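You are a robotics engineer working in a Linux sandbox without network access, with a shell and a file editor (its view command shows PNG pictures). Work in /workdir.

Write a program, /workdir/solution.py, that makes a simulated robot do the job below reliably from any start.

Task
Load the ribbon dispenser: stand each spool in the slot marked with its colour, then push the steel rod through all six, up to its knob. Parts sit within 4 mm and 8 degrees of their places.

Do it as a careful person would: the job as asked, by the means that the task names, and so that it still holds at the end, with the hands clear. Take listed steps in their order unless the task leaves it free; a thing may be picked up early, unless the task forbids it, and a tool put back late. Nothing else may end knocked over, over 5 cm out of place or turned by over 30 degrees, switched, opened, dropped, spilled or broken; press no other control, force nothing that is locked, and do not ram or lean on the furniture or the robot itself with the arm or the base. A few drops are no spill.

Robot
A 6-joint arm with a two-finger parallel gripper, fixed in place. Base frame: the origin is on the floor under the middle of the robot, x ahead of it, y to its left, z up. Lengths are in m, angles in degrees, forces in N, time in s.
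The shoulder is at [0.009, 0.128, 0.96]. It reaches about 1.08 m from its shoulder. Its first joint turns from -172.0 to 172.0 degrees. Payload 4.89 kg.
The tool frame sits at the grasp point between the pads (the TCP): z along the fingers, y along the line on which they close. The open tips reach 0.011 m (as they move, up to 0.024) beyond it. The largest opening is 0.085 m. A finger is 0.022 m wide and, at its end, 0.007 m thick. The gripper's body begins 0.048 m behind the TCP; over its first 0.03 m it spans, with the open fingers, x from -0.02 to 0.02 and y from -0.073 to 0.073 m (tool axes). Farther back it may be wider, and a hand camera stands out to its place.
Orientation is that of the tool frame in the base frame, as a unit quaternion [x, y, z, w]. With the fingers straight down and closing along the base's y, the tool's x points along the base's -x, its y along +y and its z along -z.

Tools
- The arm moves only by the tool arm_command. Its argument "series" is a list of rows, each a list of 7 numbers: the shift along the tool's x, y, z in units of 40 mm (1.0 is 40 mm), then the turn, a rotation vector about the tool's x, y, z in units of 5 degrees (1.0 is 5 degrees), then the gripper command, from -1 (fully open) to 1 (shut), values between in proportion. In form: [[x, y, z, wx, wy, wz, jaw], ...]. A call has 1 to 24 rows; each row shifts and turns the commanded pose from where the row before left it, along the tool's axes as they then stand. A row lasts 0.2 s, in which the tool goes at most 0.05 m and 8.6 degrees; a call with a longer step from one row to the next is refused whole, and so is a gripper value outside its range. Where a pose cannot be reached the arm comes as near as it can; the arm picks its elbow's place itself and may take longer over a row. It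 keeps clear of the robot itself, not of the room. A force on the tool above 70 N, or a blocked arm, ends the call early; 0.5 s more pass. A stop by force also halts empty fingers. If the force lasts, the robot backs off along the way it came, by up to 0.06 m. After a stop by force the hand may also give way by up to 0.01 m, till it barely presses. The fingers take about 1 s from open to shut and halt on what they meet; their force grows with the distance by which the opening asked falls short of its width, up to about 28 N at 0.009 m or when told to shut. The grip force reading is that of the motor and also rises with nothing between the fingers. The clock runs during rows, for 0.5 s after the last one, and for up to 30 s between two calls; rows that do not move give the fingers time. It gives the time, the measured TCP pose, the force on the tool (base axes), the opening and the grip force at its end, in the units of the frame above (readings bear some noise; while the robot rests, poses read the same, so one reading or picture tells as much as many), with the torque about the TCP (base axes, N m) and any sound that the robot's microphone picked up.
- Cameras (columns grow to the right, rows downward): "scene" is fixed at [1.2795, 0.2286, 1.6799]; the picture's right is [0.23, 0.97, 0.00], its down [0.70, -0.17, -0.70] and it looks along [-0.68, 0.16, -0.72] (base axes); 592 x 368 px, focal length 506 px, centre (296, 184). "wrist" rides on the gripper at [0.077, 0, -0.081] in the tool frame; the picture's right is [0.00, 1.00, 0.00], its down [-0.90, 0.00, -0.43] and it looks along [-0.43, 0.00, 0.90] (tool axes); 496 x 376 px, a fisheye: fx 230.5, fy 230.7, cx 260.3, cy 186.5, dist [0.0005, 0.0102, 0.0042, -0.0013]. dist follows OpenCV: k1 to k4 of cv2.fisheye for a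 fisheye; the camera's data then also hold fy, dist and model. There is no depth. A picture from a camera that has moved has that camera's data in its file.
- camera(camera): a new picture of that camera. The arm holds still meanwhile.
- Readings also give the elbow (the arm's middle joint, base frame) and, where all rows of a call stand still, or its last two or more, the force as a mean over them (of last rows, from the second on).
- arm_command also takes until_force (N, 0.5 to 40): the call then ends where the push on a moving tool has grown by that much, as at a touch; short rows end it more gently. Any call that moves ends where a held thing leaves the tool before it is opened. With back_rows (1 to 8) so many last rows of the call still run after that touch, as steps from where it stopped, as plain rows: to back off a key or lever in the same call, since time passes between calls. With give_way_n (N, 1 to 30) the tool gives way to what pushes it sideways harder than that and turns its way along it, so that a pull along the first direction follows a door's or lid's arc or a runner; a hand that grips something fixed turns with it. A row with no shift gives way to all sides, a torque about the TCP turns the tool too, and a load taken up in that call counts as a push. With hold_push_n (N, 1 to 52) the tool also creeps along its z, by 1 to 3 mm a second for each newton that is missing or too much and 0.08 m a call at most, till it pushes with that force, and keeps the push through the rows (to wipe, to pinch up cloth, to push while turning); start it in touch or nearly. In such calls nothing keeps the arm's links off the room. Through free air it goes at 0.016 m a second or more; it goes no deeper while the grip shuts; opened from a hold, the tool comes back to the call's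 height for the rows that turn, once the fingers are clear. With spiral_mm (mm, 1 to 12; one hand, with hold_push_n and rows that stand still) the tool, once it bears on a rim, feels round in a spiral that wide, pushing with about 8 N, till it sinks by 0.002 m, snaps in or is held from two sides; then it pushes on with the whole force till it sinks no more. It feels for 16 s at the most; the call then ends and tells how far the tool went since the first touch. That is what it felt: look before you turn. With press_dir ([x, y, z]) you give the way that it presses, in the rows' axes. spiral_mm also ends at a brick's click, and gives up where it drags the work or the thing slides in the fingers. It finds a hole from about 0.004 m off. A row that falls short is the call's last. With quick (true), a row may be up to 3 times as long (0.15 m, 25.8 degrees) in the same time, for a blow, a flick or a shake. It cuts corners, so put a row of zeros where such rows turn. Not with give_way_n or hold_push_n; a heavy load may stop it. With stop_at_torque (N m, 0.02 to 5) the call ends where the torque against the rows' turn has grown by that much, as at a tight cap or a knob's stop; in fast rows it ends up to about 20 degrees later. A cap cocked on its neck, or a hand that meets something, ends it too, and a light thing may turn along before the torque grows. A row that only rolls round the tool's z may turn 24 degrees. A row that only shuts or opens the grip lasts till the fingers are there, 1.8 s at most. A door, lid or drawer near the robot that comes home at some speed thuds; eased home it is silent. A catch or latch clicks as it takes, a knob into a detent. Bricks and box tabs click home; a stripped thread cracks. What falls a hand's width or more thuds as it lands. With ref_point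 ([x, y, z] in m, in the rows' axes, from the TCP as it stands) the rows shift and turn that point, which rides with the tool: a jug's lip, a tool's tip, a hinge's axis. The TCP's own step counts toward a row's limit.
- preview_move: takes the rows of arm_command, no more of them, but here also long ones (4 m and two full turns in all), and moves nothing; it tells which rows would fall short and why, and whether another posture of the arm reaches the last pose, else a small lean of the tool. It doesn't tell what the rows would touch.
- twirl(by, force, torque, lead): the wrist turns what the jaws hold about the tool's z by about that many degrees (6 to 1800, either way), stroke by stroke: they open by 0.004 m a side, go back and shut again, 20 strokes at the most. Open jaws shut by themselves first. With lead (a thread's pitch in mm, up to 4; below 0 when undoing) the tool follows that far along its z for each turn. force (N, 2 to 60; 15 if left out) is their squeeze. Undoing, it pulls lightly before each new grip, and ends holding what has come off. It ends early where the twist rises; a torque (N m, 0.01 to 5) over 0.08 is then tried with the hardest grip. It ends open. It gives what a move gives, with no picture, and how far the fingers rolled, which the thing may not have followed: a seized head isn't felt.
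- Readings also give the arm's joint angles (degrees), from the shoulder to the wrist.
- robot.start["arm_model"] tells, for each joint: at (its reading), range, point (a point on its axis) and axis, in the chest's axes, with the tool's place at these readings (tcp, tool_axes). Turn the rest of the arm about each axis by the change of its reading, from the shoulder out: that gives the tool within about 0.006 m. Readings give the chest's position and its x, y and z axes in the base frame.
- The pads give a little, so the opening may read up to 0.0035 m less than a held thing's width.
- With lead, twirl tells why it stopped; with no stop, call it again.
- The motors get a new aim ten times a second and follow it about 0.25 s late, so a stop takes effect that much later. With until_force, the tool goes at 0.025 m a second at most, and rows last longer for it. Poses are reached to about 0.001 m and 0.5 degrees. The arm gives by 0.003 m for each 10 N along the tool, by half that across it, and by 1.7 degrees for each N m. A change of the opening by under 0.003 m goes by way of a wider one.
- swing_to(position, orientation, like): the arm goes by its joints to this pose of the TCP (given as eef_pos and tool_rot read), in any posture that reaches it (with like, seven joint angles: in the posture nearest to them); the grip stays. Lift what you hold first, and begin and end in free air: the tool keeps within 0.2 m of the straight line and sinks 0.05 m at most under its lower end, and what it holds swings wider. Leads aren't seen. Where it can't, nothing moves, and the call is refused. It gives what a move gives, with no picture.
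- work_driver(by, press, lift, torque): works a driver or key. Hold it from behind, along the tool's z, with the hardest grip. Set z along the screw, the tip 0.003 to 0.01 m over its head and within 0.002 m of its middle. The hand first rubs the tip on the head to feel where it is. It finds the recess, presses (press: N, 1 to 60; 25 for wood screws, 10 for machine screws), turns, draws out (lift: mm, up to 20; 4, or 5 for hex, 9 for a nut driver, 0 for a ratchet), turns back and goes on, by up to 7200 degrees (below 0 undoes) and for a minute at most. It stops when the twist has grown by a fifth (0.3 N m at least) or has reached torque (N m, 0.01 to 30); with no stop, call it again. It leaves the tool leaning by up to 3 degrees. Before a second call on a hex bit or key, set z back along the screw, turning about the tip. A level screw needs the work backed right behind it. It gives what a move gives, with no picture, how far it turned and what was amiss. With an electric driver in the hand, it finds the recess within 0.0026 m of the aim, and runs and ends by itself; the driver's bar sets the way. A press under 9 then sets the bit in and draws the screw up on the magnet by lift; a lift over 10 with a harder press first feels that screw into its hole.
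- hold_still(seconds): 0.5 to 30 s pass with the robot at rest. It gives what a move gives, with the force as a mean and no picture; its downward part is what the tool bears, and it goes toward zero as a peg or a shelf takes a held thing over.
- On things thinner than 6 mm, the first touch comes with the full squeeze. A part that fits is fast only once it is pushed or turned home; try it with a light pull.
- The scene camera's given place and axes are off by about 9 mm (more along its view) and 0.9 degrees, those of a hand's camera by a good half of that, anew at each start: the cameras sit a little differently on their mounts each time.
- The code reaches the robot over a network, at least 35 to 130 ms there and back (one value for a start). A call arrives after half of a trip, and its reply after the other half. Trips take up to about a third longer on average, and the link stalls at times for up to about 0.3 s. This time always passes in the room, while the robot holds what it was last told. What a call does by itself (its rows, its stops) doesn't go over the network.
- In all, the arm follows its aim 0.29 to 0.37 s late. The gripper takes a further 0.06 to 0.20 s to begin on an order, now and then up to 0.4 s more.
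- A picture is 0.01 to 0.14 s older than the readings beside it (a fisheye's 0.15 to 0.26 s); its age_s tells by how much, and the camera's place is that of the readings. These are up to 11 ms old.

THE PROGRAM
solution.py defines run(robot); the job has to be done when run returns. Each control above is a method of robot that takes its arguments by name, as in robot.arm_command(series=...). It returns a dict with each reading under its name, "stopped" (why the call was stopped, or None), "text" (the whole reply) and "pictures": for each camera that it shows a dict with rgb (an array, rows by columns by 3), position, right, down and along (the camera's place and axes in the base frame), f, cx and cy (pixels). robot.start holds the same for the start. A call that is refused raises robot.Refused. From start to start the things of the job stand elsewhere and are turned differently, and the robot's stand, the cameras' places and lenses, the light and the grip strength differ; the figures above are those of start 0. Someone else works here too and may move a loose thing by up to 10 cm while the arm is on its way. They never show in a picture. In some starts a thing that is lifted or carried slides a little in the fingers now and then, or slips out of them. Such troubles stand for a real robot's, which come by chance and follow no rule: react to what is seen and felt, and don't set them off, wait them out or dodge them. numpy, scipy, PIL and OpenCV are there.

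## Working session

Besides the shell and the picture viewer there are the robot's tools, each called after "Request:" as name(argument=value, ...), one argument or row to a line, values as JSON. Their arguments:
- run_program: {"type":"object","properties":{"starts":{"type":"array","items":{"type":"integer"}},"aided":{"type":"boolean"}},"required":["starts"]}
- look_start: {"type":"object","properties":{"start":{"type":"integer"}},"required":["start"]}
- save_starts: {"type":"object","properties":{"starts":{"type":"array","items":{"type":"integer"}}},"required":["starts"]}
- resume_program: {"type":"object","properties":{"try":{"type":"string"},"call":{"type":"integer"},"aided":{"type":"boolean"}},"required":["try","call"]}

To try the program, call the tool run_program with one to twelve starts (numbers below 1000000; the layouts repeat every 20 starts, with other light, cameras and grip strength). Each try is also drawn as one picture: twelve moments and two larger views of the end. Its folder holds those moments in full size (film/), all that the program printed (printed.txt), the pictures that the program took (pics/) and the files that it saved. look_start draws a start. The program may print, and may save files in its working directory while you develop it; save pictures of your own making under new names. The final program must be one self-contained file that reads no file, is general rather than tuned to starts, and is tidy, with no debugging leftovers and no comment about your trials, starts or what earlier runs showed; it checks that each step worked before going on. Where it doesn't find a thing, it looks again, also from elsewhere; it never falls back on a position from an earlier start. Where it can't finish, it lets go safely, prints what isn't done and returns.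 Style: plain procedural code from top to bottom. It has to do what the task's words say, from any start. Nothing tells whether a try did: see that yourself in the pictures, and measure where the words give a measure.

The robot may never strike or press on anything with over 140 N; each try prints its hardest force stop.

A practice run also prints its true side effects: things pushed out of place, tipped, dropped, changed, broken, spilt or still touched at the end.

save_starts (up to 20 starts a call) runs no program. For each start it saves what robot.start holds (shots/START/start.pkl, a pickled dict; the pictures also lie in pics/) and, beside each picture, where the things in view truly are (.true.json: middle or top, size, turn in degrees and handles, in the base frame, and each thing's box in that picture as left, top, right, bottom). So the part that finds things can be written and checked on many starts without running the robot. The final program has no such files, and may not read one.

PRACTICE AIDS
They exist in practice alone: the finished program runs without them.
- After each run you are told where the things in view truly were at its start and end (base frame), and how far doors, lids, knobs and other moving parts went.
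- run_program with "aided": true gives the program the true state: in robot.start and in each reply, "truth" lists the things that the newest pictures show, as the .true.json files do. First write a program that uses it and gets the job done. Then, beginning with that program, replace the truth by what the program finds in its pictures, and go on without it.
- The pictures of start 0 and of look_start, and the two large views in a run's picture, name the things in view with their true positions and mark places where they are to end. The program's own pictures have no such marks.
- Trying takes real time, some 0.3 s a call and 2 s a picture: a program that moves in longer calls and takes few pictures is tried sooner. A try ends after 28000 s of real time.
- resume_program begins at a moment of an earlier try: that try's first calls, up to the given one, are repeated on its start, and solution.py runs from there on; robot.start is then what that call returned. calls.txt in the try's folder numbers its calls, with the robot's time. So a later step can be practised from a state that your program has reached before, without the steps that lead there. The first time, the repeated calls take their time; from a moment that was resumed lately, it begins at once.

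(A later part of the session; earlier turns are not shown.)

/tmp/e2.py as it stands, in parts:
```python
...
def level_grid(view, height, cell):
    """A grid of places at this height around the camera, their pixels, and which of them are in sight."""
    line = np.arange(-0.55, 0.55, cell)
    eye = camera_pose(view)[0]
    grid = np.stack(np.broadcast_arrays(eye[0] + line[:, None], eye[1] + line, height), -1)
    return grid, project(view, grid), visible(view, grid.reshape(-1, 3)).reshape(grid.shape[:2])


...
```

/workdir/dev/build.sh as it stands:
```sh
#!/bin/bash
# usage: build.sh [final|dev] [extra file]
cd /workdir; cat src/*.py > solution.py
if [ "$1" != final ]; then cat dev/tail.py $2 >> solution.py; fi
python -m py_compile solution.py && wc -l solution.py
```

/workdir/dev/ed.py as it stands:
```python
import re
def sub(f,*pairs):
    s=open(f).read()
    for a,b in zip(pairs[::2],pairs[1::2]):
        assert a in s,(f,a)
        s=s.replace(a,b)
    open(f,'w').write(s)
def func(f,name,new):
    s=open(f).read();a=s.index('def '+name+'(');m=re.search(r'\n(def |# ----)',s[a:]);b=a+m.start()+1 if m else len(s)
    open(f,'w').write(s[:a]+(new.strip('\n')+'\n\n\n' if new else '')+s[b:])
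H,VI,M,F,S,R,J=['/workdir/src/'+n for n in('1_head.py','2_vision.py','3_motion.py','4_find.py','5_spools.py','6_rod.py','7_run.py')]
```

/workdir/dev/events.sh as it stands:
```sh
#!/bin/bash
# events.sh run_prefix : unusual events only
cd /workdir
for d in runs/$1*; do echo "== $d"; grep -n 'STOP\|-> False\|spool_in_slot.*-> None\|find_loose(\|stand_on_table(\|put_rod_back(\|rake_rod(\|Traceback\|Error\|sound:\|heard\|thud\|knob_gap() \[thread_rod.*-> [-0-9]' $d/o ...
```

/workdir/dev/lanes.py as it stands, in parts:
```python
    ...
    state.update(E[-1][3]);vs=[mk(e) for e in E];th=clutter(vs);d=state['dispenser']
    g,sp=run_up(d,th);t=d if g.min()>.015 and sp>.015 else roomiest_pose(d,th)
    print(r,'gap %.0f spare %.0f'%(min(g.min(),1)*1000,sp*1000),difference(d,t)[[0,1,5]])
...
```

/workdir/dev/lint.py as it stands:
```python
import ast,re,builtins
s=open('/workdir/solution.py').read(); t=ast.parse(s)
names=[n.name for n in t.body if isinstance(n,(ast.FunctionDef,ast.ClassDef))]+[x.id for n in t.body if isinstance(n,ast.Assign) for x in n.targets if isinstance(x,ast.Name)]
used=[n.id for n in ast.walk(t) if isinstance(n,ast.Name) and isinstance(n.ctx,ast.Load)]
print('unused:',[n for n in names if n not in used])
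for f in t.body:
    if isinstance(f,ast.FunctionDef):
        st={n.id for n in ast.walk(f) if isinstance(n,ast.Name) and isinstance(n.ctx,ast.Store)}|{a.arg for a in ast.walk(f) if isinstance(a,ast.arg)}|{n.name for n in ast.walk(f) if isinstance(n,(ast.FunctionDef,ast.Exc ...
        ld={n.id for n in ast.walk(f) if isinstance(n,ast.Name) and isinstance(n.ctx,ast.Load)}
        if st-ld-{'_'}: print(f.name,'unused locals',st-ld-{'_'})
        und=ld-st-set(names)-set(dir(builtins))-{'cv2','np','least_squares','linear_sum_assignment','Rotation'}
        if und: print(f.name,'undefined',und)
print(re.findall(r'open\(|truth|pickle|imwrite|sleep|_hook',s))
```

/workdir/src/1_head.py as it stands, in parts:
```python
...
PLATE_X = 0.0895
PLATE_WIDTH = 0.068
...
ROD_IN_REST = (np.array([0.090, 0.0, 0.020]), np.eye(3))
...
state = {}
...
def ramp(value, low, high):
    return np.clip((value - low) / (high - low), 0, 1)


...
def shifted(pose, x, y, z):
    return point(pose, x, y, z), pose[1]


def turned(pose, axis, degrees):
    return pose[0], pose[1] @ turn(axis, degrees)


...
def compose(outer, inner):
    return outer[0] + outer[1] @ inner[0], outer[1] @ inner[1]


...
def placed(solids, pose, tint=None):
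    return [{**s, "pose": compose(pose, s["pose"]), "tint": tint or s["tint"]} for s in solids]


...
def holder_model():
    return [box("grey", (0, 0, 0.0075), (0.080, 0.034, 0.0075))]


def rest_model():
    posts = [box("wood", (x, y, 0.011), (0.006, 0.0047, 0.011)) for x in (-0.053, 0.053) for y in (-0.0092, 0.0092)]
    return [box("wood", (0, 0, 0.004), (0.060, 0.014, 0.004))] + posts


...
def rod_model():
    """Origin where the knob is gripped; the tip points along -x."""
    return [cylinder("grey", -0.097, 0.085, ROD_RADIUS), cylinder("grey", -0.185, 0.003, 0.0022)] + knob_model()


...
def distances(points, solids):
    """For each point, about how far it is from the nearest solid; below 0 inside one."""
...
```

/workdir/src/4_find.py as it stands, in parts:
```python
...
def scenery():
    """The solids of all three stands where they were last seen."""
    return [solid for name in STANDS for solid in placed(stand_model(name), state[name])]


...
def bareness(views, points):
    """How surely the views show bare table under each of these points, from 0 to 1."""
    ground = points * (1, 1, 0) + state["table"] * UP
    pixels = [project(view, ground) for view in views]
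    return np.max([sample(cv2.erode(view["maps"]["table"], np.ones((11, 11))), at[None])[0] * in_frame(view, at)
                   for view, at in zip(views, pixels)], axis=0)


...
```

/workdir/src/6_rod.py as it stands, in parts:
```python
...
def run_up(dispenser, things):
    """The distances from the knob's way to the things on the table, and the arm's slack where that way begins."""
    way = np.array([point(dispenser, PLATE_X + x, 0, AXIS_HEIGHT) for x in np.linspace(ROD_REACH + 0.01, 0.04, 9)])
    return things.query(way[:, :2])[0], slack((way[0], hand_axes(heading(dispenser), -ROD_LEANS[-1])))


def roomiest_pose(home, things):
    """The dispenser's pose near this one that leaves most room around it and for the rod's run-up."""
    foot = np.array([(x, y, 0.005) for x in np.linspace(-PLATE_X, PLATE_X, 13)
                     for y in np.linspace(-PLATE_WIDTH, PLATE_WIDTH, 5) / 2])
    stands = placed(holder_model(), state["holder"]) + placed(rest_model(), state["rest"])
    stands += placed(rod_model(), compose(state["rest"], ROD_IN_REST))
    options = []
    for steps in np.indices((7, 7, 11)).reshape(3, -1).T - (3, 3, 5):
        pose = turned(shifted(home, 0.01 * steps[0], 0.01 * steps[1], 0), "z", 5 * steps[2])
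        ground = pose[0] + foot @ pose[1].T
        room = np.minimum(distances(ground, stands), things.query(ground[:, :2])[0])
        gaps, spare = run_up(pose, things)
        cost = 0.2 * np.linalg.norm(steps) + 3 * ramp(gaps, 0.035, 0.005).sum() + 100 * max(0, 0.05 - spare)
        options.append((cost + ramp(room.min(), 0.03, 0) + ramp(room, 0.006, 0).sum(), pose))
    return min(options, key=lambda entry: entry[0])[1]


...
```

Request:
run_program(
  starts=[740,743,745,746,748,750,753,756,757,758],
)

```text
start 740: the program ran to its end; ended at 371 s after 150 calls; force stops 0; side effects: none; picture: runs/061_start740/film.png
truly, at the start (base frame, m): ribbon dispenser middle [0.428, 0.533, 0.733], turned 165.0 degrees; red spool middle [0.726, 0.473, 0.736], turned -67.0 degrees; gold spool middle [0.774, 0.493, 0.736], turned -67.0 degrees; green spool middle [0.654, 0.442, 0.736], turned -67.0 degrees; pink spool middle [0.75, 0.483, 0.736], turned -67.0 degrees; blue spool middle [0.678, 0.452, 0.736], turned -67.0 degrees; white spool middle [0.702, 0.462, 0.736], turned -67.0 degrees; steel rod middle [0.464, 0.384, 0.725], turned -90.0 degrees; rod rest middle [0.463, 0.383, 0.716], turned 0.0 degrees; tally counter clear key middle [0.41, 0.692, 0.755], slid to -0.0 (shut 0.0, open 0.005); tally counter count key middle [0.444, 0.692, 0.755], slid to -0.0 (shut 0.0, open 0.005); spool holder middle [0.714, 0.467, 0.714], turned 23.0 degrees
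truly, at the end (base frame, m): ribbon dispenser middle [0.452, 0.503, 0.733], turned 141.0 degrees; red spool middle [0.503, 0.461, 0.746], turned -129.0 degrees; gold spool middle [0.482, 0.479, 0.746], turned -129.0 degrees; green spool middle [0.462, 0.495, 0.746], turned -129.0 degrees; pink spool middle [0.441, 0.512, 0.746], turned -129.0 degrees; blue spool middle [0.422, 0.528, 0.746], turned -129.0 degrees; white spool middle [0.402, 0.544, 0.746], turned -129.0 degrees; steel rod middle [0.441, 0.512, 0.745], turned 69.0 degrees; tally counter clear key middle [0.41, 0.692, 0.755], slid to -0.0 (shut 0.0, open 0.005); tally counter count key middle [0.444, 0.692, 0.755], slid to -0.0 (shut 0.0, open 0.005); tally counter middle [0.43, 0.68, 0.728], turned 180.0 degrees; rod rest middle [0.463, 0.384, 0.716], turned 0.0 degrees; small dish middle [0.43, 0.81, 0.718], turned 180.0 degrees; kitchen scale middle [0.635, 0.73, 0.714], turned 0.0 degrees; kitchen scale tare button middle [0.69, 0.644, 0.724], slid to -0.0 (shut 0.0, open 0.002); marker cap middle [0.42, 0.91, 0.714], turned 150.0 degrees
truly, parts that move: tally counter clear key slides from 0 (shut) to 5 (open) mm: -0 at the start, -0 to -0 on the way, -0 at the end; tally counter count key slides from 0 (shut) to 5 (open) mm: -0 at the start, -0 to -0 on the way, -0 at the end; kitchen scale tare button slides from 0 (shut) to 2 (open) mm: -0 at the start, -0 to -0 on the way, -0 at the end
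Done: six spools stand in their slots and the rod is in up to its knob.

start 743: the program ran to its end; ended at 374 s after 150 calls; force stops 0; side effects: none; picture: runs/061_start743/film.png
truly, at the start (base frame, m): ribbon dispenser middle [0.546, 0.608, 0.733], turned 7.0 degrees; red spool middle [0.687, 0.499, 0.736], turned -90.0 degrees; gold spool middle [0.739, 0.499, 0.736], turned -90.0 degrees; green spool middle [0.609, 0.498, 0.736], turned -90.0 degrees; pink spool middle [0.713, 0.499, 0.736], turned -90.0 degrees; blue spool middle [0.635, 0.499, 0.736], turned -90.0 degrees; white spool middle [0.661, 0.499, 0.736], turned -90.0 degrees; steel rod middle [0.442, 0.495, 0.725], turned -83.0 degrees; rod rest middle [0.441, 0.494, 0.716], turned 7.0 degrees; spool holder middle [0.674, 0.498, 0.714], turned 0.0 degrees; tally counter count key middle [0.444, 0.742, 0.755], slid to -0.0 (shut 0.0, open 0.005); tally counter clear key middle [0.41, 0.742, 0.755], slid to -0.0 (shut 0.0, open 0.005); tally counter middle [0.43, 0.73, 0.728], turned 180.0 degrees
truly, at the end (base frame, m): ribbon dispenser middle [0.515, 0.606, 0.733], turned -7.0 degrees; red spool middle [0.451, 0.615, 0.746], turned -98.0 degrees; gold spool middle [0.477, 0.612, 0.746], turned -98.0 degrees; green spool middle [0.503, 0.608, 0.746], turned -98.0 degrees; pink spool middle [0.528, 0.605, 0.746], turned -98.0 degrees; blue spool middle [0.554, 0.601, 0.746], turned -98.0 degrees; white spool middle [0.58, 0.598, 0.746], turned -97.0 degrees; steel rod middle [0.528, 0.604, 0.745], turned -95.0 degrees; kitchen scale tare button middle [0.69, 0.694, 0.724], slid to -0.0 (shut 0.0, open 0.002); spool holder middle [0.674, 0.498, 0.714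], turned 0.0 degrees; kitchen scale middle [0.635, 0.78, 0.714], turned 0.0 degrees; tally counter count key middle [0.444, 0.742, 0.755], slid to -0.0 (shut 0.0, open 0.005); tally counter middle [0.43, 0.73, 0.728], turned 180.0 degrees; tally counter clear key middle [0.41, 0.742, 0.755], slid to -0.0 (shut 0.0, open 0.005); rod rest middle [0.441, 0.494, 0.716], turned 7.0 degrees; tied ribbon middle [0.829, 0.8, 0.713], its own corners [[0.821, 0.78, 0.716], [0.834, 0.793, 0.712], [0.873, 0.864, 0.709], [0.821, 0.78, 0.713]], 100% lying open
truly, parts that move: tally counter count key slides from 0 (shut) to 5 (open) mm: -0 at the start, -0 to -0 on the way, -0 at the end; tally counter clear key slides from 0 (shut) to 5 (open) mm: -0 at the start, -0 to -0 on the way, -0 at the end; kitchen scale tare button slides from 0 (shut) to 2 (open) mm: -0 at the start, -0 to -0 on the way, -0 at the end
Done: six spools stand in their slots and the rod is in up to its knob.

start 745: the program ran to its end; ended at 457 s after 193 calls; force stops 0; side effects: none; picture: runs/061_start745/film.png
truly, at the start (base frame, m): ribbon dispenser middle [0.305, 0.661, 0.733], turned 177.0 degrees; red spool middle [0.471, 0.531, 0.736], turned -95.0 degrees; gold spool middle [0.523, 0.527, 0.736], turned -95.0 degrees; green spool middle [0.394, 0.537, 0.736], turned -95.0 degrees; pink spool middle [0.497, 0.529, 0.736], turned -95.0 degrees; blue spool middle [0.419, 0.535, 0.736], turned -95.0 degrees; white spool middle [0.445, 0.533, 0.736], turned -95.0 degrees; steel rod middle [0.254, 0.58, 0.725], turned -95.0 degrees; rod rest middle [0.253, 0.579, 0.716], turned -5.0 degrees
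truly, at the end (base frame, m): ribbon dispenser middle [0.335, 0.651, 0.733], turned 161.0 degrees; red spool middle [0.397, 0.629, 0.746], turned 71.0 degrees; gold spool middle [0.373, 0.638, 0.746], turned -109.0 degrees; green spool middle [0.348, 0.647, 0.746], turned -109.0 degrees; pink spool middle [0.322, 0.656, 0.746], turned -109.0 degrees; blue spool middle [0.298, 0.664, 0.746], turned -109.0 degrees; white spool middle [0.274, 0.672, 0.746], turned -109.0 degrees; steel rod middle [0.323, 0.654, 0.745], turned 71.0 degrees; tally counter count key middle [0.244, 0.792, 0.755], slid to -0.0 (shut 0.0, open 0.005); tally counter clear key middle [0.21, 0.792, 0.755], slid to -0.0 (shut 0.0, open 0.005); tally counter middle [0.23, 0.78, 0.728], turned 180.0 degrees; rod rest middle [0.253, 0.579, 0.716], turned -5.0 degrees; small dish middle [0.23, 0.91, 0.718], turned 180.0 degrees; kitchen scale middle [0.435, 0.83, 0.714], turned 0.0 degrees; kitchen scale tare button middle [0.49, 0.744, 0.724], slid to -0.0 (shut 0.0, open 0.002); spool holder middle [0.458, 0.532, 0.714], turned -5.0 degrees
truly, parts that move: kitchen scale tare button slides from 0 (shut) to 2 (open) mm: -0 at the start, -0 to -0 on the way, -0 at the end; tally counter count key slides from 0 (shut) to 5 (open) mm: -0 at the start, -0 to -0 on the way, -0 at the end; tally counter clear key slides from 0 (shut) to 5 (open) mm: -0 at the start, -0 to -0 on the way, -0 at the end
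Done: six spools stand in their slots and the rod is in up to its knob.

start 746: the program ran to its end; ended at 324 s after 131 calls; force stops 0; side effects: none; picture: runs/061_start746/film.png
truly, at the start (base frame, m): ribbon dispenser middle [0.44, 0.617, 0.733], turned -11.0 degrees; red spool middle [0.682, 0.576, 0.736], turned -73.0 degrees; gold spool middle [0.732, 0.591, 0.736], turned -73.0 degrees; green spool middle [0.607, 0.554, 0.736], turned -73.0 degrees; pink spool middle [0.707, 0.584, 0.736], turned -73.0 degrees; blue spool middle [0.632, 0.561, 0.736], turned -73.0 degrees; white spool middle [0.657, 0.569, 0.736], turned -73.0 degrees; steel rod middle [0.422, 0.521, 0.725], turned -97.0 degrees; rod rest middle [0.421, 0.52, 0.716], turned -7.0 degrees
truly, at the end (base frame, m): ribbon dispenser middle [0.436, 0.617, 0.733], turned -11.0 degrees; red spool middle [0.373, 0.63, 0.746], turned -101.0 degrees; gold spool middle [0.398, 0.625, 0.746], turned -101.0 degrees; green spool middle [0.424, 0.62, 0.746], turned -101.0 degrees; pink spool middle [0.448, 0.616, 0.746], turned -101.0 degrees; blue spool middle [0.474, 0.61, 0.746], turned -101.0 degrees; white spool middle [0.5, 0.605, 0.746], turned -101.0 degrees; steel rod middle [0.45, 0.614, 0.745], turned -97.0 degrees; spool holder middle [0.669, 0.573, 0.714], turned 16.0 degrees; rod rest middle [0.421, 0.52, 0.716], turned -7.0 degrees; tally counter count key middle [0.444, 0.792, 0.755], slid to -0.0 (shut 0.0, open 0.005); tally counter clear key middle [0.41, 0.792, 0.755], slid to -0.0 (shut 0.0, open 0.005); tally counter middle [0.43, 0.78, 0.728], turned 180.0 degrees; kitchen scale tare button middle [0.69, 0.744, 0.724], slid to -0.0 (shut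 0.0, open 0.002); kitchen scale middle [0.635, 0.83, 0.714], turned 0.0 degrees; small dish middle [0.43, 0.91, 0.718], turned 180.0 degrees
truly, parts that move: tally counter count key slides from 0 (shut) to 5 (open) mm: -0 at the start, -0 to -0 on the way, -0 at the end; tally counter clear key slides from 0 (shut) to 5 (open) mm: -0 at the start, -0 to -0 on the way, -0 at the end; kitchen scale tare button slides from 0 (shut) to 2 (open) mm: -0 at the start, -0 to -0 on the way, -0 at the end
Done: six spools stand in their slots and the rod is in up to its knob.

start 748: the program ran to its end; ended at 476 s after 186 calls; force stops 0; side effects: none; picture: runs/061_start748/film.png
truly, at the start (base frame, m): ribbon dispenser middle [0.294, 0.516, 0.733], turned 11.0 degrees; red spool middle [0.536, 0.505, 0.736], turned -96.0 degrees; gold spool middle [0.588, 0.5, 0.736], turned -96.0 degrees; green spool middle [0.458, 0.513, 0.736], turned -96.0 degrees; pink spool middle [0.562, 0.502, 0.736], turned -96.0 degrees; blue spool middle [0.484, 0.511, 0.736], turned -96.0 degrees; white spool middle [0.51, 0.508, 0.736], turned -96.0 degrees; steel rod middle [0.276, 0.414, 0.725], turned -94.0 degrees; rod rest middle [0.275, 0.413, 0.716], turned -4.0 degrees; spool holder middle [0.523, 0.506, 0.714], turned -6.0 degrees; kitchen scale tare button middle [0.54, 0.644, 0.724], slid to -0.0 (shut 0.0, open 0.002); tally counter count key middle [0.294, 0.692, 0.755], slid to -0.0 (shut 0.0, open 0.005); tally counter middle [0.28, 0.68, 0.728], turned 180.0 degrees; tally counter clear key middle [0.26, 0.692, 0.755], slid to -0.0 (shut 0.0, open 0.005); kitchen scale middle [0.485, 0.73, 0.714], turned 0.0 degrees
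truly, at the end (base frame, m): ribbon dispenser middle [0.284, 0.573, 0.733], turned 4.0 degrees; red spool middle [0.219, 0.57, 0.746], turned -86.0 degrees; gold spool middle [0.244, 0.571, 0.746], turned -86.0 degrees; green spool middle [0.271, 0.572, 0.746], turned -86.0 degrees; pink spool middle [0.297, 0.574, 0.746], turned -86.0 degrees; blue spool middle [0.323, 0.575, 0.746], turned 94.0 degrees; white spool middle [0.349, 0.578, 0.746], turned -86.0 degrees; steel rod middle [0.297, 0.574, 0.745], turned -83.0 degrees; tally counter count key middle [0.294, 0.692, 0.755], slid to -0.0 (shut 0.0, open 0.005); tally counter middle [0.28, 0.68, 0.728], turned 180.0 degrees; kitchen scale tare button middle [0.54, 0.644, 0.724], slid to -0.0 (shut 0.0, open 0.002); kitchen scale middle [0.485, 0.73, 0.714], turned 0.0 degrees; spool holder middle [0.523, 0.506, 0.714], turned -6.0 degrees; rod rest middle [0.275, 0.414, 0.716], turned -4.0 degrees; small dish middle [0.28, 0.81, 0.718], turned 180.0 degrees; gold elastic cord middle [0.674, 0.702, 0.71]
truly, parts that move: kitchen scale tare button slides from 0 (shut) to 2 (open) mm: -0 at the start, -0 to -0 on the way, -0 at the end; tally counter count key slides from 0 (shut) to 5 (open) mm: -0 at the start, -0 to -0 on the way, -0 at the end; tally counter clear key slides from 0 (shut) to 5 (open) mm: -0 at the start, -0 to -0 on the way, -0 at the end
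Done: six spools stand in their slots and the rod is in up to its knob.

start 750: the program ran to its end; ended at 488 s after 179 calls; force stops 0; side effects: none; picture: runs/061_start750/film.png
truly, at the start (base frame, m): ribbon dispenser middle [0.219, 0.538, 0.733], turned 35.0 degrees; red spool middle [0.487, 0.534, 0.736], turned -116.0 degrees; gold spool middle [0.534, 0.511, 0.736], turned -116.0 degrees; green spool middle [0.417, 0.568, 0.736], turned -116.0 degrees; pink spool middle [0.51, 0.522, 0.736], turned -116.0 degrees; blue spool middle [0.44, 0.557, 0.736], turned -116.0 degrees; white spool middle [0.464, 0.545, 0.736], turned -116.0 degrees; steel rod middle [0.243, 0.395, 0.725], turned -91.0 degrees; rod rest middle [0.242, 0.394, 0.716], turned -1.0 degrees; tally counter clear key middle [0.21, 0.692, 0.755], slid to -0.0 (shut 0.0, open 0.005); tally counter count key middle [0.244, 0.692, 0.755], slid to -0.0 (shut 0.0, open 0.005); tally counter middle [0.23, 0.68, 0.728], turned 180.0 degrees
truly, at the end (base frame, m): ribbon dispenser middle [0.213, 0.512, 0.733], turned 16.0 degrees; red spool middle [0.15, 0.494, 0.746], turned -74.0 degrees; gold spool middle [0.175, 0.502, 0.746], turned -74.0 degrees; green spool middle [0.2, 0.509, 0.746], turned -74.0 degrees; pink spool middle [0.226, 0.515, 0.746], turned -74.0 degrees; blue spool middle [0.251, 0.522, 0.746], turned -74.0 degrees; white spool middle [0.276, 0.53, 0.746], turned -74.0 degrees; steel rod middle [0.226, 0.515, 0.745], turned 101.0 degrees; tally counter count key middle [0.244, 0.692, 0.755], slid to -0.0 (shut 0.0, open 0.005); tally counter clear key middle [0.21, 0.692, 0.755], slid to -0.0 (shut 0.0, open 0.005); tally counter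 middle [0.23, 0.68, 0.728], turned 180.0 degrees; rod rest middle [0.242, 0.394, 0.716], turned -1.0 degrees; spool holder middle [0.476, 0.54, 0.714], turned -26.0 degrees; kitchen scale tare button middle [0.49, 0.644, 0.724], slid to -0.0 (shut 0.0, open 0.002); kitchen scale middle [0.435, 0.73, 0.714], turned 0.0 degrees; small dish middle [0.23, 0.81, 0.718], turned 180.0 degrees
truly, parts that move: tally counter clear key slides from 0 (shut) to 5 (open) mm: -0 at the start, -0 to -0 on the way, -0 at the end; tally counter count key slides from 0 (shut) to 5 (open) mm: -0 at the start, -0 to -0 on the way, -0 at the end; kitchen scale tare button slides from 0 (shut) to 2 (open) mm: -0 at the start, -0 to -0 on the way, -0 at the end
Done: six spools stand in their slots and the rod is in up to its knob.

start 753: the program ran to its end; ended at 374 s after 150 calls; force stops 0; side effects: none; picture: runs/061_start753/film.png
truly, at the start (base frame, m): ribbon dispenser middle [0.402, 0.482, 0.733], turned 28.0 degrees; red spool middle [0.689, 0.449, 0.736], turned -91.0 degrees; gold spool middle [0.741, 0.448, 0.736], turned -91.0 degrees; green spool middle [0.611, 0.45, 0.736], turned -91.0 degrees; pink spool middle [0.715, 0.449, 0.736], turned -91.0 degrees; blue spool middle [0.637, 0.449, 0.736], turned -91.0 degrees; white spool middle [0.663, 0.449, 0.736], turned -91.0 degrees; steel rod middle [0.384, 0.359, 0.725], turned -98.0 degrees; tally counter clear key middle [0.36, 0.642, 0.755], slid to -0.0 (shut 0.0, open 0.005); tally counter count key middle [0.394, 0.642, 0.755], slid to -0.0 (shut 0.0, open 0.005); tally counter middle [0.38, 0.63, 0.728], turned 180.0 degrees; rod rest middle [0.383, 0.358, 0.716],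 turned -8.0 degrees
truly, at the end (base frame, m): ribbon dispenser middle [0.406, 0.472, 0.733], turned 14.0 degrees; red spool middle [0.344, 0.457, 0.746], turned -76.0 degrees; gold spool middle [0.369, 0.462, 0.746], turned -76.0 degrees; green spool middle [0.394, 0.468, 0.746], turned -76.0 degrees; pink spool middle [0.42, 0.475, 0.746], turned -76.0 degrees; blue spool middle [0.445, 0.481, 0.746], turned -76.0 degrees; white spool middle [0.47, 0.488, 0.746], turned -76.0 degrees; steel rod middle [0.419, 0.475, 0.745], turned -74.0 degrees; tally counter count key middle [0.394, 0.642, 0.755], slid to -0.0 (shut 0.0, open 0.005); tally counter clear key middle [0.36, 0.642, 0.755], slid to -0.0 (shut 0.0, open 0.005); tally counter middle [0.38, 0.63, 0.728], turned 180.0 degrees; kitchen scale tare button middle [0.64, 0.594, 0.724], slid to -0.0 (shut 0.0, open 0.002); kitchen scale middle [0.585, 0.68, 0.714], turned 0.0 degrees; spool holder middle [0.677, 0.451, 0.714], turned -1.0 degrees; rod rest middle [0.383, 0.358, 0.716], turned -8.0 degrees; small dish middle [0.38, 0.76, 0.718], turned 180.0 degrees
truly, parts that move: tally counter clear key slides from 0 (shut) to 5 (open) mm: -0 at the start, -0 to -0 on the way, -0 at the end; tally counter count key slides from 0 (shut) to 5 (open) mm: -0 at the start, -0 to -0 on the way, -0 at the end; kitchen scale tare button slides from 0 (shut) to 2 (open) mm: -0 at the start, -0 to -0 on the way, -0 at the end
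Done: six spools stand in their slots and the rod is in up to its knob.

start 756: the program ran to its end; ended at 346 s after 131 calls; force stops 0; side effects: none; picture: runs/061_start756/film.png
truly, at the start (base frame, m): ribbon dispenser middle [0.285, 0.637, 0.733], turned -15.0 degrees; red spool middle [0.572, 0.56, 0.736], turned -116.0 degrees; gold spool middle [0.619, 0.537, 0.736], turned -116.0 degrees; green spool middle [0.502, 0.594, 0.736], turned -116.0 degrees; pink spool middle [0.596, 0.549, 0.736], turned -116.0 degrees; blue spool middle [0.525, 0.583, 0.736], turned -116.0 degrees; white spool middle [0.549, 0.572, 0.736], turned -116.0 degrees; steel rod middle [0.346, 0.522, 0.725], turned -103.0 degrees
truly, at the end (base frame, m): ribbon dispenser middle [0.285, 0.637, 0.733], turned -15.0 degrees; red spool middle [0.222, 0.655, 0.746], turned -105.0 degrees; gold spool middle [0.247, 0.648, 0.746], turned -105.0 degrees; green spool middle [0.272, 0.641, 0.746], turned -105.0 degrees; pink spool middle [0.297, 0.634, 0.746], turned -105.0 degrees; blue spool middle [0.323, 0.627, 0.746], turned -105.0 degrees; white spool middle [0.347, 0.621, 0.746], turned -105.0 degrees; steel rod middle [0.297, 0.633, 0.745], turned 74.0 degrees; rod rest middle [0.345, 0.522, 0.716], turned -13.0 degrees; tally counter count key middle [0.294, 0.792, 0.755], slid to -0.0 (shut 0.0, open 0.005); tally counter clear key middle [0.26, 0.792, 0.755], slid to -0.0 (shut 0.0, open 0.005); tally counter middle [0.28, 0.78, 0.728], turned 180.0 degrees; kitchen scale tare button middle [0.54, 0.744, 0.724], slid to -0.0 (shut 0.0, open 0.002); spool holder middle [0.561, 0.567, 0.714], turned -26.0 degrees; kitchen scale middle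 [0.485, 0.83, 0.714], turned 0.0 degrees; small dish middle [0.28, 0.91, 0.718], turned 180.0 degrees
truly, parts that move: tally counter count key slides from 0 (shut) to 5 (open) mm: -0 at the start, -0 to -0 on the way, -0 at the end; tally counter clear key slides from 0 (shut) to 5 (open) mm: -0 at the start, -0 to -0 on the way, -0 at the end; kitchen scale tare button slides from 0 (shut) to 2 (open) mm: -0 at the start, -0 to -0 on the way, -0 at the end
Done: six spools stand in their slots and the rod is in up to its knob.

start 757: the program ran to its end; ended at 323 s after 131 calls; force stops 0; side effects: none; picture: runs/061_start757/film.png
truly, at the start (base frame, m): ribbon dispenser middle [0.318, 0.535, 0.733], turned 9.0 degrees; red spool middle [0.544, 0.51, 0.736], turned -117.0 degrees; gold spool middle [0.59, 0.486, 0.736], turned -117.0 degrees; green spool middle [0.474, 0.545, 0.736], turned -117.0 degrees; pink spool middle [0.567, 0.498, 0.736], turned -117.0 degrees; blue spool middle [0.497, 0.533, 0.736], turned -117.0 degrees; white spool middle [0.521, 0.522, 0.736], turned -117.0 degrees; steel rod middle [0.366, 0.403, 0.725], turned -97.0 degrees
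truly, at the end (base frame, m): ribbon dispenser middle [0.317, 0.535, 0.733], turned 9.0 degrees; red spool middle [0.252, 0.525, 0.746], turned -81.0 degrees; gold spool middle [0.278, 0.53, 0.746], turned -81.0 degrees; green spool middle [0.304, 0.534, 0.746], turned -81.0 degrees; pink spool middle [0.329, 0.537, 0.746], turned -81.0 degrees; blue spool middle [0.356, 0.541, 0.746], turned -81.0 degrees; white spool middle [0.382, 0.546, 0.746], turned -81.0 degrees; steel rod middle [0.331, 0.537, 0.745], turned 97.0 degrees; tally counter count key middle [0.294, 0.692, 0.755], slid to -0.0 (shut 0.0, open 0.005); spool holder middle [0.532, 0.515, 0.714], turned -27.0 degrees; kitchen scale tare button middle [0.54, 0.644, 0.724], slid to -0.0 (shut 0.0, open 0.002); tally counter clear key middle [0.26, 0.692, 0.755], slid to -0.0 (shut 0.0, open 0.005); tally counter middle [0.28, 0.68, 0.728], turned 180.0 degrees; kitchen scale middle [0.485, 0.73, 0.714], turned 0.0 degrees; rod rest middle [0.365, 0.402, 0.716], turned -7.0 degrees; small dish middle [0.28, 0.81, 0.718], turned 180.0 degrees
truly, parts that move: tally counter count key slides from 0 (shut) to 5 (open) mm: -0 at the start, -0 to -0 on the way, -0 at the end; tally counter clear key slides from 0 (shut) to 5 (open) mm: -0 at the start, -0 to -0 on the way, -0 at the end; kitchen scale tare button slides from 0 (shut) to 2 (open) mm: -0 at the start, -0 to -0 on the way, -0 at the end
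Done: six spools stand in their slots and the rod is in up to its knob.

start 758: the program ran to its end; ended at 333 s after 134 calls; force stops 0; side effects: none; picture: runs/061_start758/film.png
truly, at the start (base frame, m): ribbon dispenser middle [0.309, 0.488, 0.733], turned 13.0 degrees; red spool middle [0.532, 0.485, 0.736], turned -105.0 degrees; gold spool middle [0.583, 0.471, 0.736], turned -105.0 degrees; green spool middle [0.457, 0.505, 0.736], turned -105.0 degrees; pink spool middle [0.557, 0.478, 0.736], turned -105.0 degrees; blue spool middle [0.482, 0.498, 0.736], turned -105.0 degrees; white spool middle [0.507, 0.491, 0.736], turned -105.0 degrees; steel rod middle [0.379, 0.394, 0.725], turned -92.0 degrees; tally counter clear key middle [0.26, 0.642, 0.755], slid to -0.0 (shut 0.0, open 0.005); tally counter count key middle [0.294, 0.642, 0.755], slid to -0.0 (shut 0.0, open 0.005); tally counter middle [0.28, 0.63, 0.728], turned 180.0 degrees
truly, at the end (base frame, m): ribbon dispenser middle [0.308, 0.487, 0.733], turned 13.0 degrees; red spool middle [0.245, 0.473, 0.746], turned -77.0 degrees; gold spool middle [0.271, 0.479, 0.746], turned -77.0 degrees; green spool middle [0.296, 0.485, 0.746], turned -77.0 degrees; pink spool middle [0.321, 0.491, 0.746], turned -77.0 degrees; blue spool middle [0.345, 0.496, 0.746], turned -77.0 degrees; white spool middle [0.372, 0.503, 0.746], turned -77.0 degrees; steel rod middle [0.321, 0.49, 0.745], turned -75.0 degrees; tally counter count key middle [0.294, 0.642, 0.755], slid to -0.0 (shut 0.0, open 0.005); tally counter clear key middle [0.26, 0.642, 0.755], slid to -0.0 (shut 0.0, open 0.005); spool holder middle [0.52, 0.49, 0.714], turned -15.0 degrees; tally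 counter middle [0.28, 0.63, 0.728], turned 180.0 degrees; rod rest middle [0.378, 0.393, 0.716], turned -2.0 degrees; kitchen scale tare button middle [0.54, 0.594, 0.724], slid to -0.0 (shut 0.0, open 0.002); kitchen scale middle [0.485, 0.68, 0.714], turned 0.0 degrees; small dish middle [0.28, 0.76, 0.718], turned 180.0 degrees
truly, parts that move: tally counter clear key slides from 0 (shut) to 5 (open) mm: -0 at the start, -0 to -0 on the way, -0 at the end; tally counter count key slides from 0 (shut) to 5 (open) mm: -0 at the start, -0 to -0 on the way, -0 at the end; kitchen scale tare button slides from 0 (shut) to 2 (open) mm: -0 at the start, -0 to -0 on the way, -0 at the end
Done: six spools stand in their slots and the rod is in up to its knob.
```

```bash
cd /workdir && python dev/lanes.py 061; dev/events.sh 061 40 | grep -v 'feel_tip<\|try_hole<\|knob_gap\|push_rod<'
```

```text
061_start740 gap 0 spare 321 [ -0.03   0.02 -25.  ]
061_start743 gap 44 spare -4 [ -0.03   0.   -15.  ]
061_start745 gap 1 spare 256 [ -0.02   0.01 -20.  ]
061_start746 gap 104 spare 114 [0. 0. 0.]
061_start748 gap 4 spare 183 [-0.01 -0.01 -5.  ]
061_start750 gap 1 spare 201 [ -0.02  -0.02 -20.  ]
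061_start753 gap 1 spare 155 [  0.    -0.01 -15.  ]
061_start756 gap 104 spare 212 [0. 0. 0.]
061_start757 gap 51 spare 204 [0. 0. 0.]
061_start758 gap 28 spare 238 [0. 0. 0.]
== runs/061_start740
== runs/061_start743
== runs/061_start745
== runs/061_start746
== runs/061_start748
203:t264.3 rise<grasp_spool n12 [483.8 511.1 819.7] err[-0.6 -0.2 0.1] F[-0.01, 0.25, -0.05] gap0.1 STOP row 12: the held thing left the tool; the com
204: grasp_spool() [load_spool<do_job] -> False 0.2s 
222: find_loose(blue) [load_spool<do_job] -> (<[483.9 509.5 735.8] -5.4 -0.5>, ({}, {}, {})) 15.7s 
== runs/061_start750
158:t199.3 travel<carry_spool n17 [281.9 542. 819. ] err[51.8 -4.1 -0.9] F[0.2, 0.1, -0.1] gap0.0 STOP row 13: the held thing left the tool; the comma
181: find_loose(pink) [load_spool<do_job] -> (<[388.9 525.4 724. ] 66.4 -70.3>, ({}, {}, {})) 22.5s 
193:t264.4 lower<stand_on_table n22 [431.2 432.7 739.9] err[-0. -1. 4.4] F[0.21, -0.55, 6.73] gap54.3 STOP row 22
196: stand_on_table() [load_spool<do_job] -> None 1.1s 
214: find_loose(pink) [load_spool<do_job] -> (<[423. 423.9 731.7] -1.8 -0.9>, ({}, {}, {})) 15.6s 
== runs/061_start753
== runs/061_start756
== runs/061_start757
== runs/061_start758
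191:t233.3 seat_spool<load_spool n11 [352.2 495.9 770.5] err[ 3.2 -1. 15.3] F[-1.0, 0.5, 1.9] gap53.3 STOP row 6
```

View /tmp/a.png

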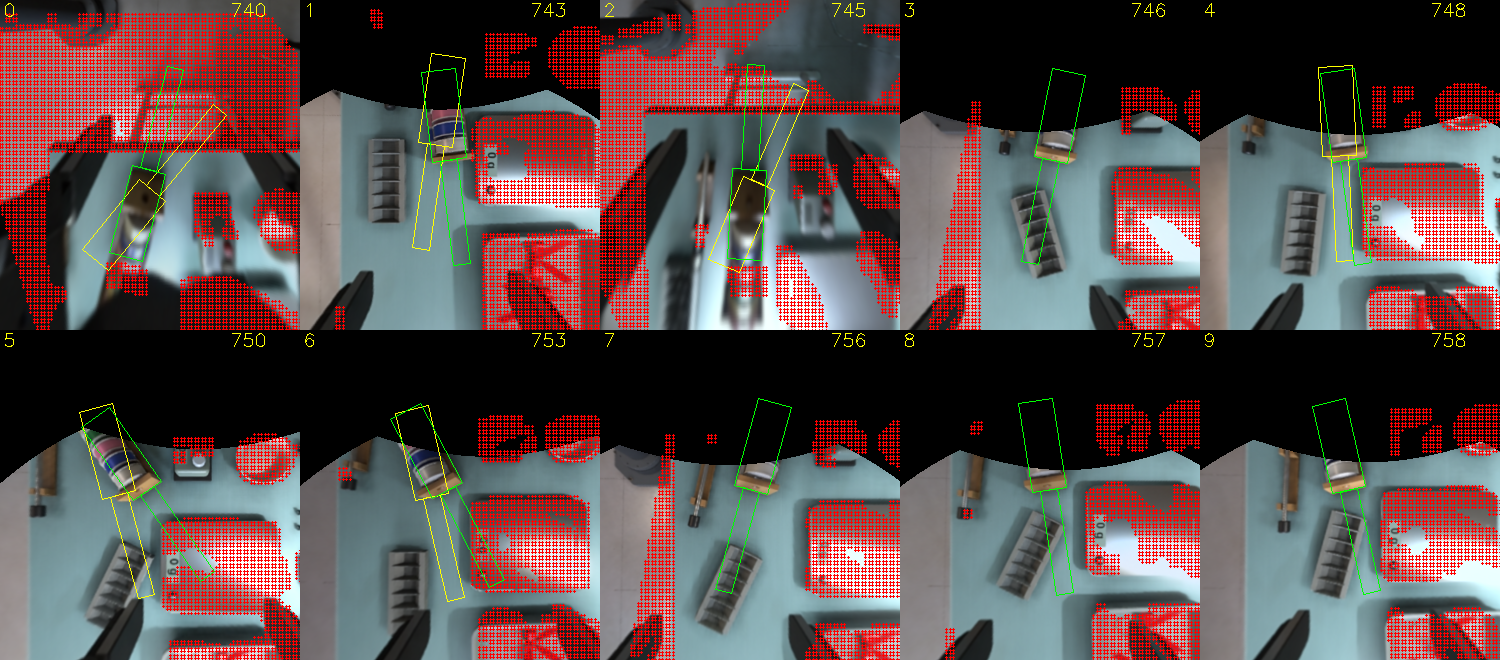

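```bash
cd /workdir && cat > /tmp/e.py <<'E'
exec(open('/workdir/dev/ed.py').read())
func(F,'clutter','''
def clutter(views):
    """The places (x, y) within the table's outline that neither show bare nor belong to a stand, as a search tree."""
    grid = level_grid(views[0], state["table"], 0.007)[0]
    places = grid.reshape(-1, 3)
    stands = (distances(places, scenery()) < 0.012).reshape(grid.shape[:2])
    known = stands | (bareness(views, places) > 0.7).reshape(stands.shape)
    regions = cv2.connectedComponents(cv2.dilate(np.uint8(known), np.ones((3, 3))))[1]
    table = np.uint8(regions == np.bincount(regions[known], minlength=1).argmax())
    table = cv2.fillConvexPoly(table, cv2.convexHull(cv2.findNonZero(table)), 1)
    return KDTree(grid[cv2.morphologyEx(table * ~known, cv2.MORPH_OPEN, np.ones((3, 3))) > 0, :2])
''')
E
python /tmp/e.py && python dev/lanes.py 061
```

```text
061_start740 gap 114 spare 321 [0. 0. 0.]
061_start743 gap 44 spare -4 [ -0.03   0.   -15.  ]
061_start745 gap 74 spare 256 [0. 0. 0.]
061_start746 gap 131 spare 114 [0. 0. 0.]
061_start748 gap 4 spare 183 [-0.01 -0.01 -5.  ]
061_start750 gap 1 spare 201 [ -0.02  -0.02 -20.  ]
061_start753 gap 1 spare 155 [  0.    -0.01 -15.  ]
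061_start756 gap 120 spare 212 [0. 0. 0.]
061_start757 gap 51 spare 204 [0. 0. 0.]
061_start758 gap 25 spare 238 [0. 0. 0.]
```

View /tmp/a.png

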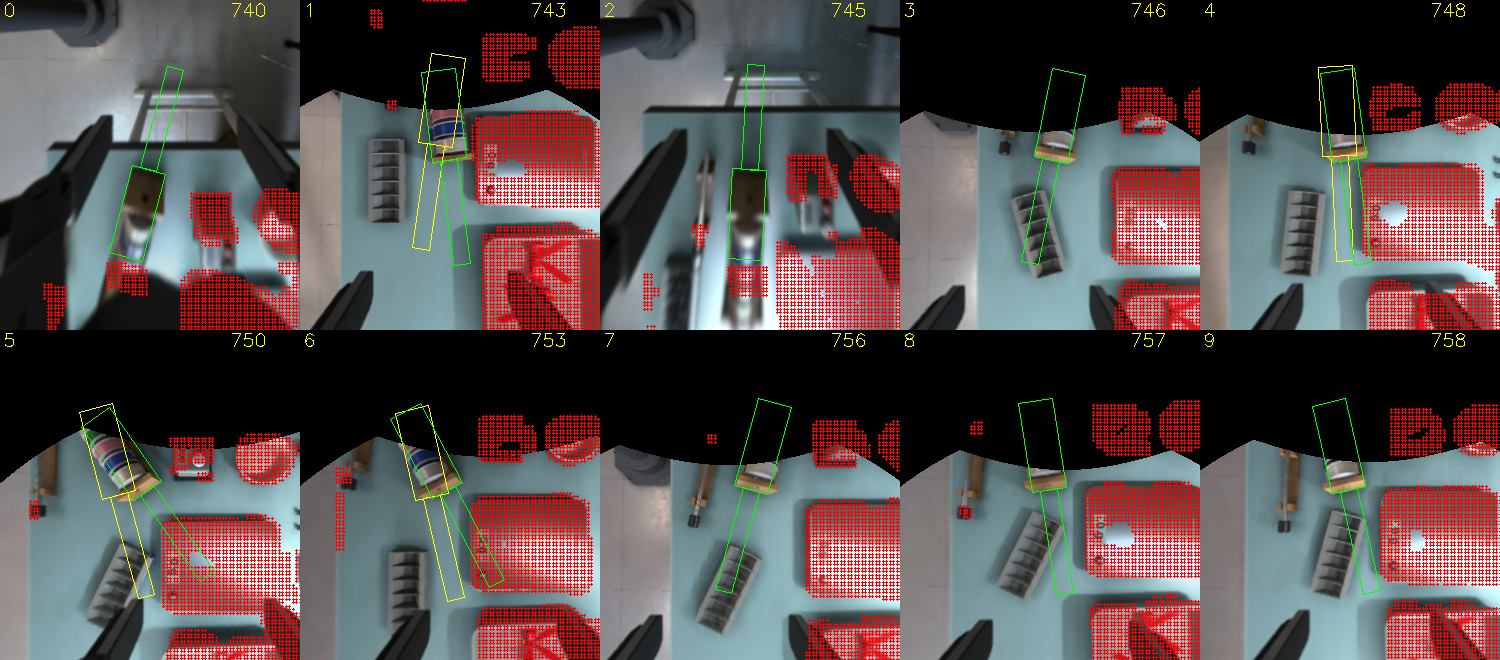

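```bash
cd /workdir && cat > /tmp/e.py <<'E'
exec(open('/workdir/dev/ed.py').read())
func(R,'roomiest_pose','''
def roomiest_pose(home, views):
    """The dispenser's pose on bare table near this one that leaves most room around it and for the rod's run-up."""
    foot = np.array([(x, y, 0.005) for x in np.linspace(-PLATE_X, PLATE_X, 13)
                     for y in np.linspace(-PLATE_WIDTH, PLATE_WIDTH, 5) / 2])
    neighbours = placed(holder_model(), state["holder"]) + placed(rest_model(), state["rest"])
    neighbours += placed(rod_model(), compose(state["rest"], ROD_IN_REST))
    solids, things, options = scenery(), clutter(views), []
    for steps in np.indices((7, 7, 11)).reshape(3, -1).T - (3, 3, 5):
        pose = turned(shifted(home, 0.01 * steps[0], 0.01 * steps[1], 0), "z", 5 * steps[2])
        gaps, spare = run_up(pose, things)
        cost = 0.2 * np.linalg.norm(steps) + 3 * ramp(gaps, 0.035, 0.005).sum() + 100 * max(0, 0.05 - spare)
        ground = pose[0] + foot @ pose[1].T
        room = np.minimum(distances(ground, neighbours), things.query(ground[:, :2])[0])
        cost += ramp(room.min(), 0.03, 0) + ramp(room, 0.006, 0).sum()
        cost += (1 - bareness(views, ground))[distances(ground, solids) > 0.02].sum()
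        options.append((cost, pose))
    return min(options, key=lambda entry: entry[0])[1]
''')
sub(R,'roomiest_pose(home, things)','roomiest_pose(home, views)')
sub('/workdir/dev/lanes.py','roomiest_pose(d,th)','roomiest_pose(d,vs)')
E
python /tmp/e.py && time python dev/lanes.py 061; grep -n "Rotation\|builtins" dev/lint.py; dev/build.sh dev dev/cramp.py
```

```text
061_start740 gap 114 spare 321 [0. 0. 0.]
061_start743 gap 44 spare -4 [ -0.03   0.   -15.  ]
061_start745 gap 74 spare 256 [0. 0. 0.]
061_start746 gap 131 spare 114 [0. 0. 0.]
061_start748 gap 4 spare 183 [-0.01 -0.01 -5.  ]
061_start750 gap 1 spare 201 [ -0.02  -0.02 -20.  ]
061_start753 gap 1 spare 155 [  0.    -0.01 -15.  ]
061_start756 gap 120 spare 212 [0. 0. 0.]
061_start757 gap 51 spare 204 [0. 0. 0.]
061_start758 gap 25 spare 238 [0. 0. 0.]
1:import ast,re,builtins
11:        und=ld-st-set(names)-set(dir(builtins))-{'cv2','np','least_squares','linear_sum_assignment','Rotation'}
1546 solution.py
real	0m11.394s
user	0m11.316s
sys	0m0.243s
```

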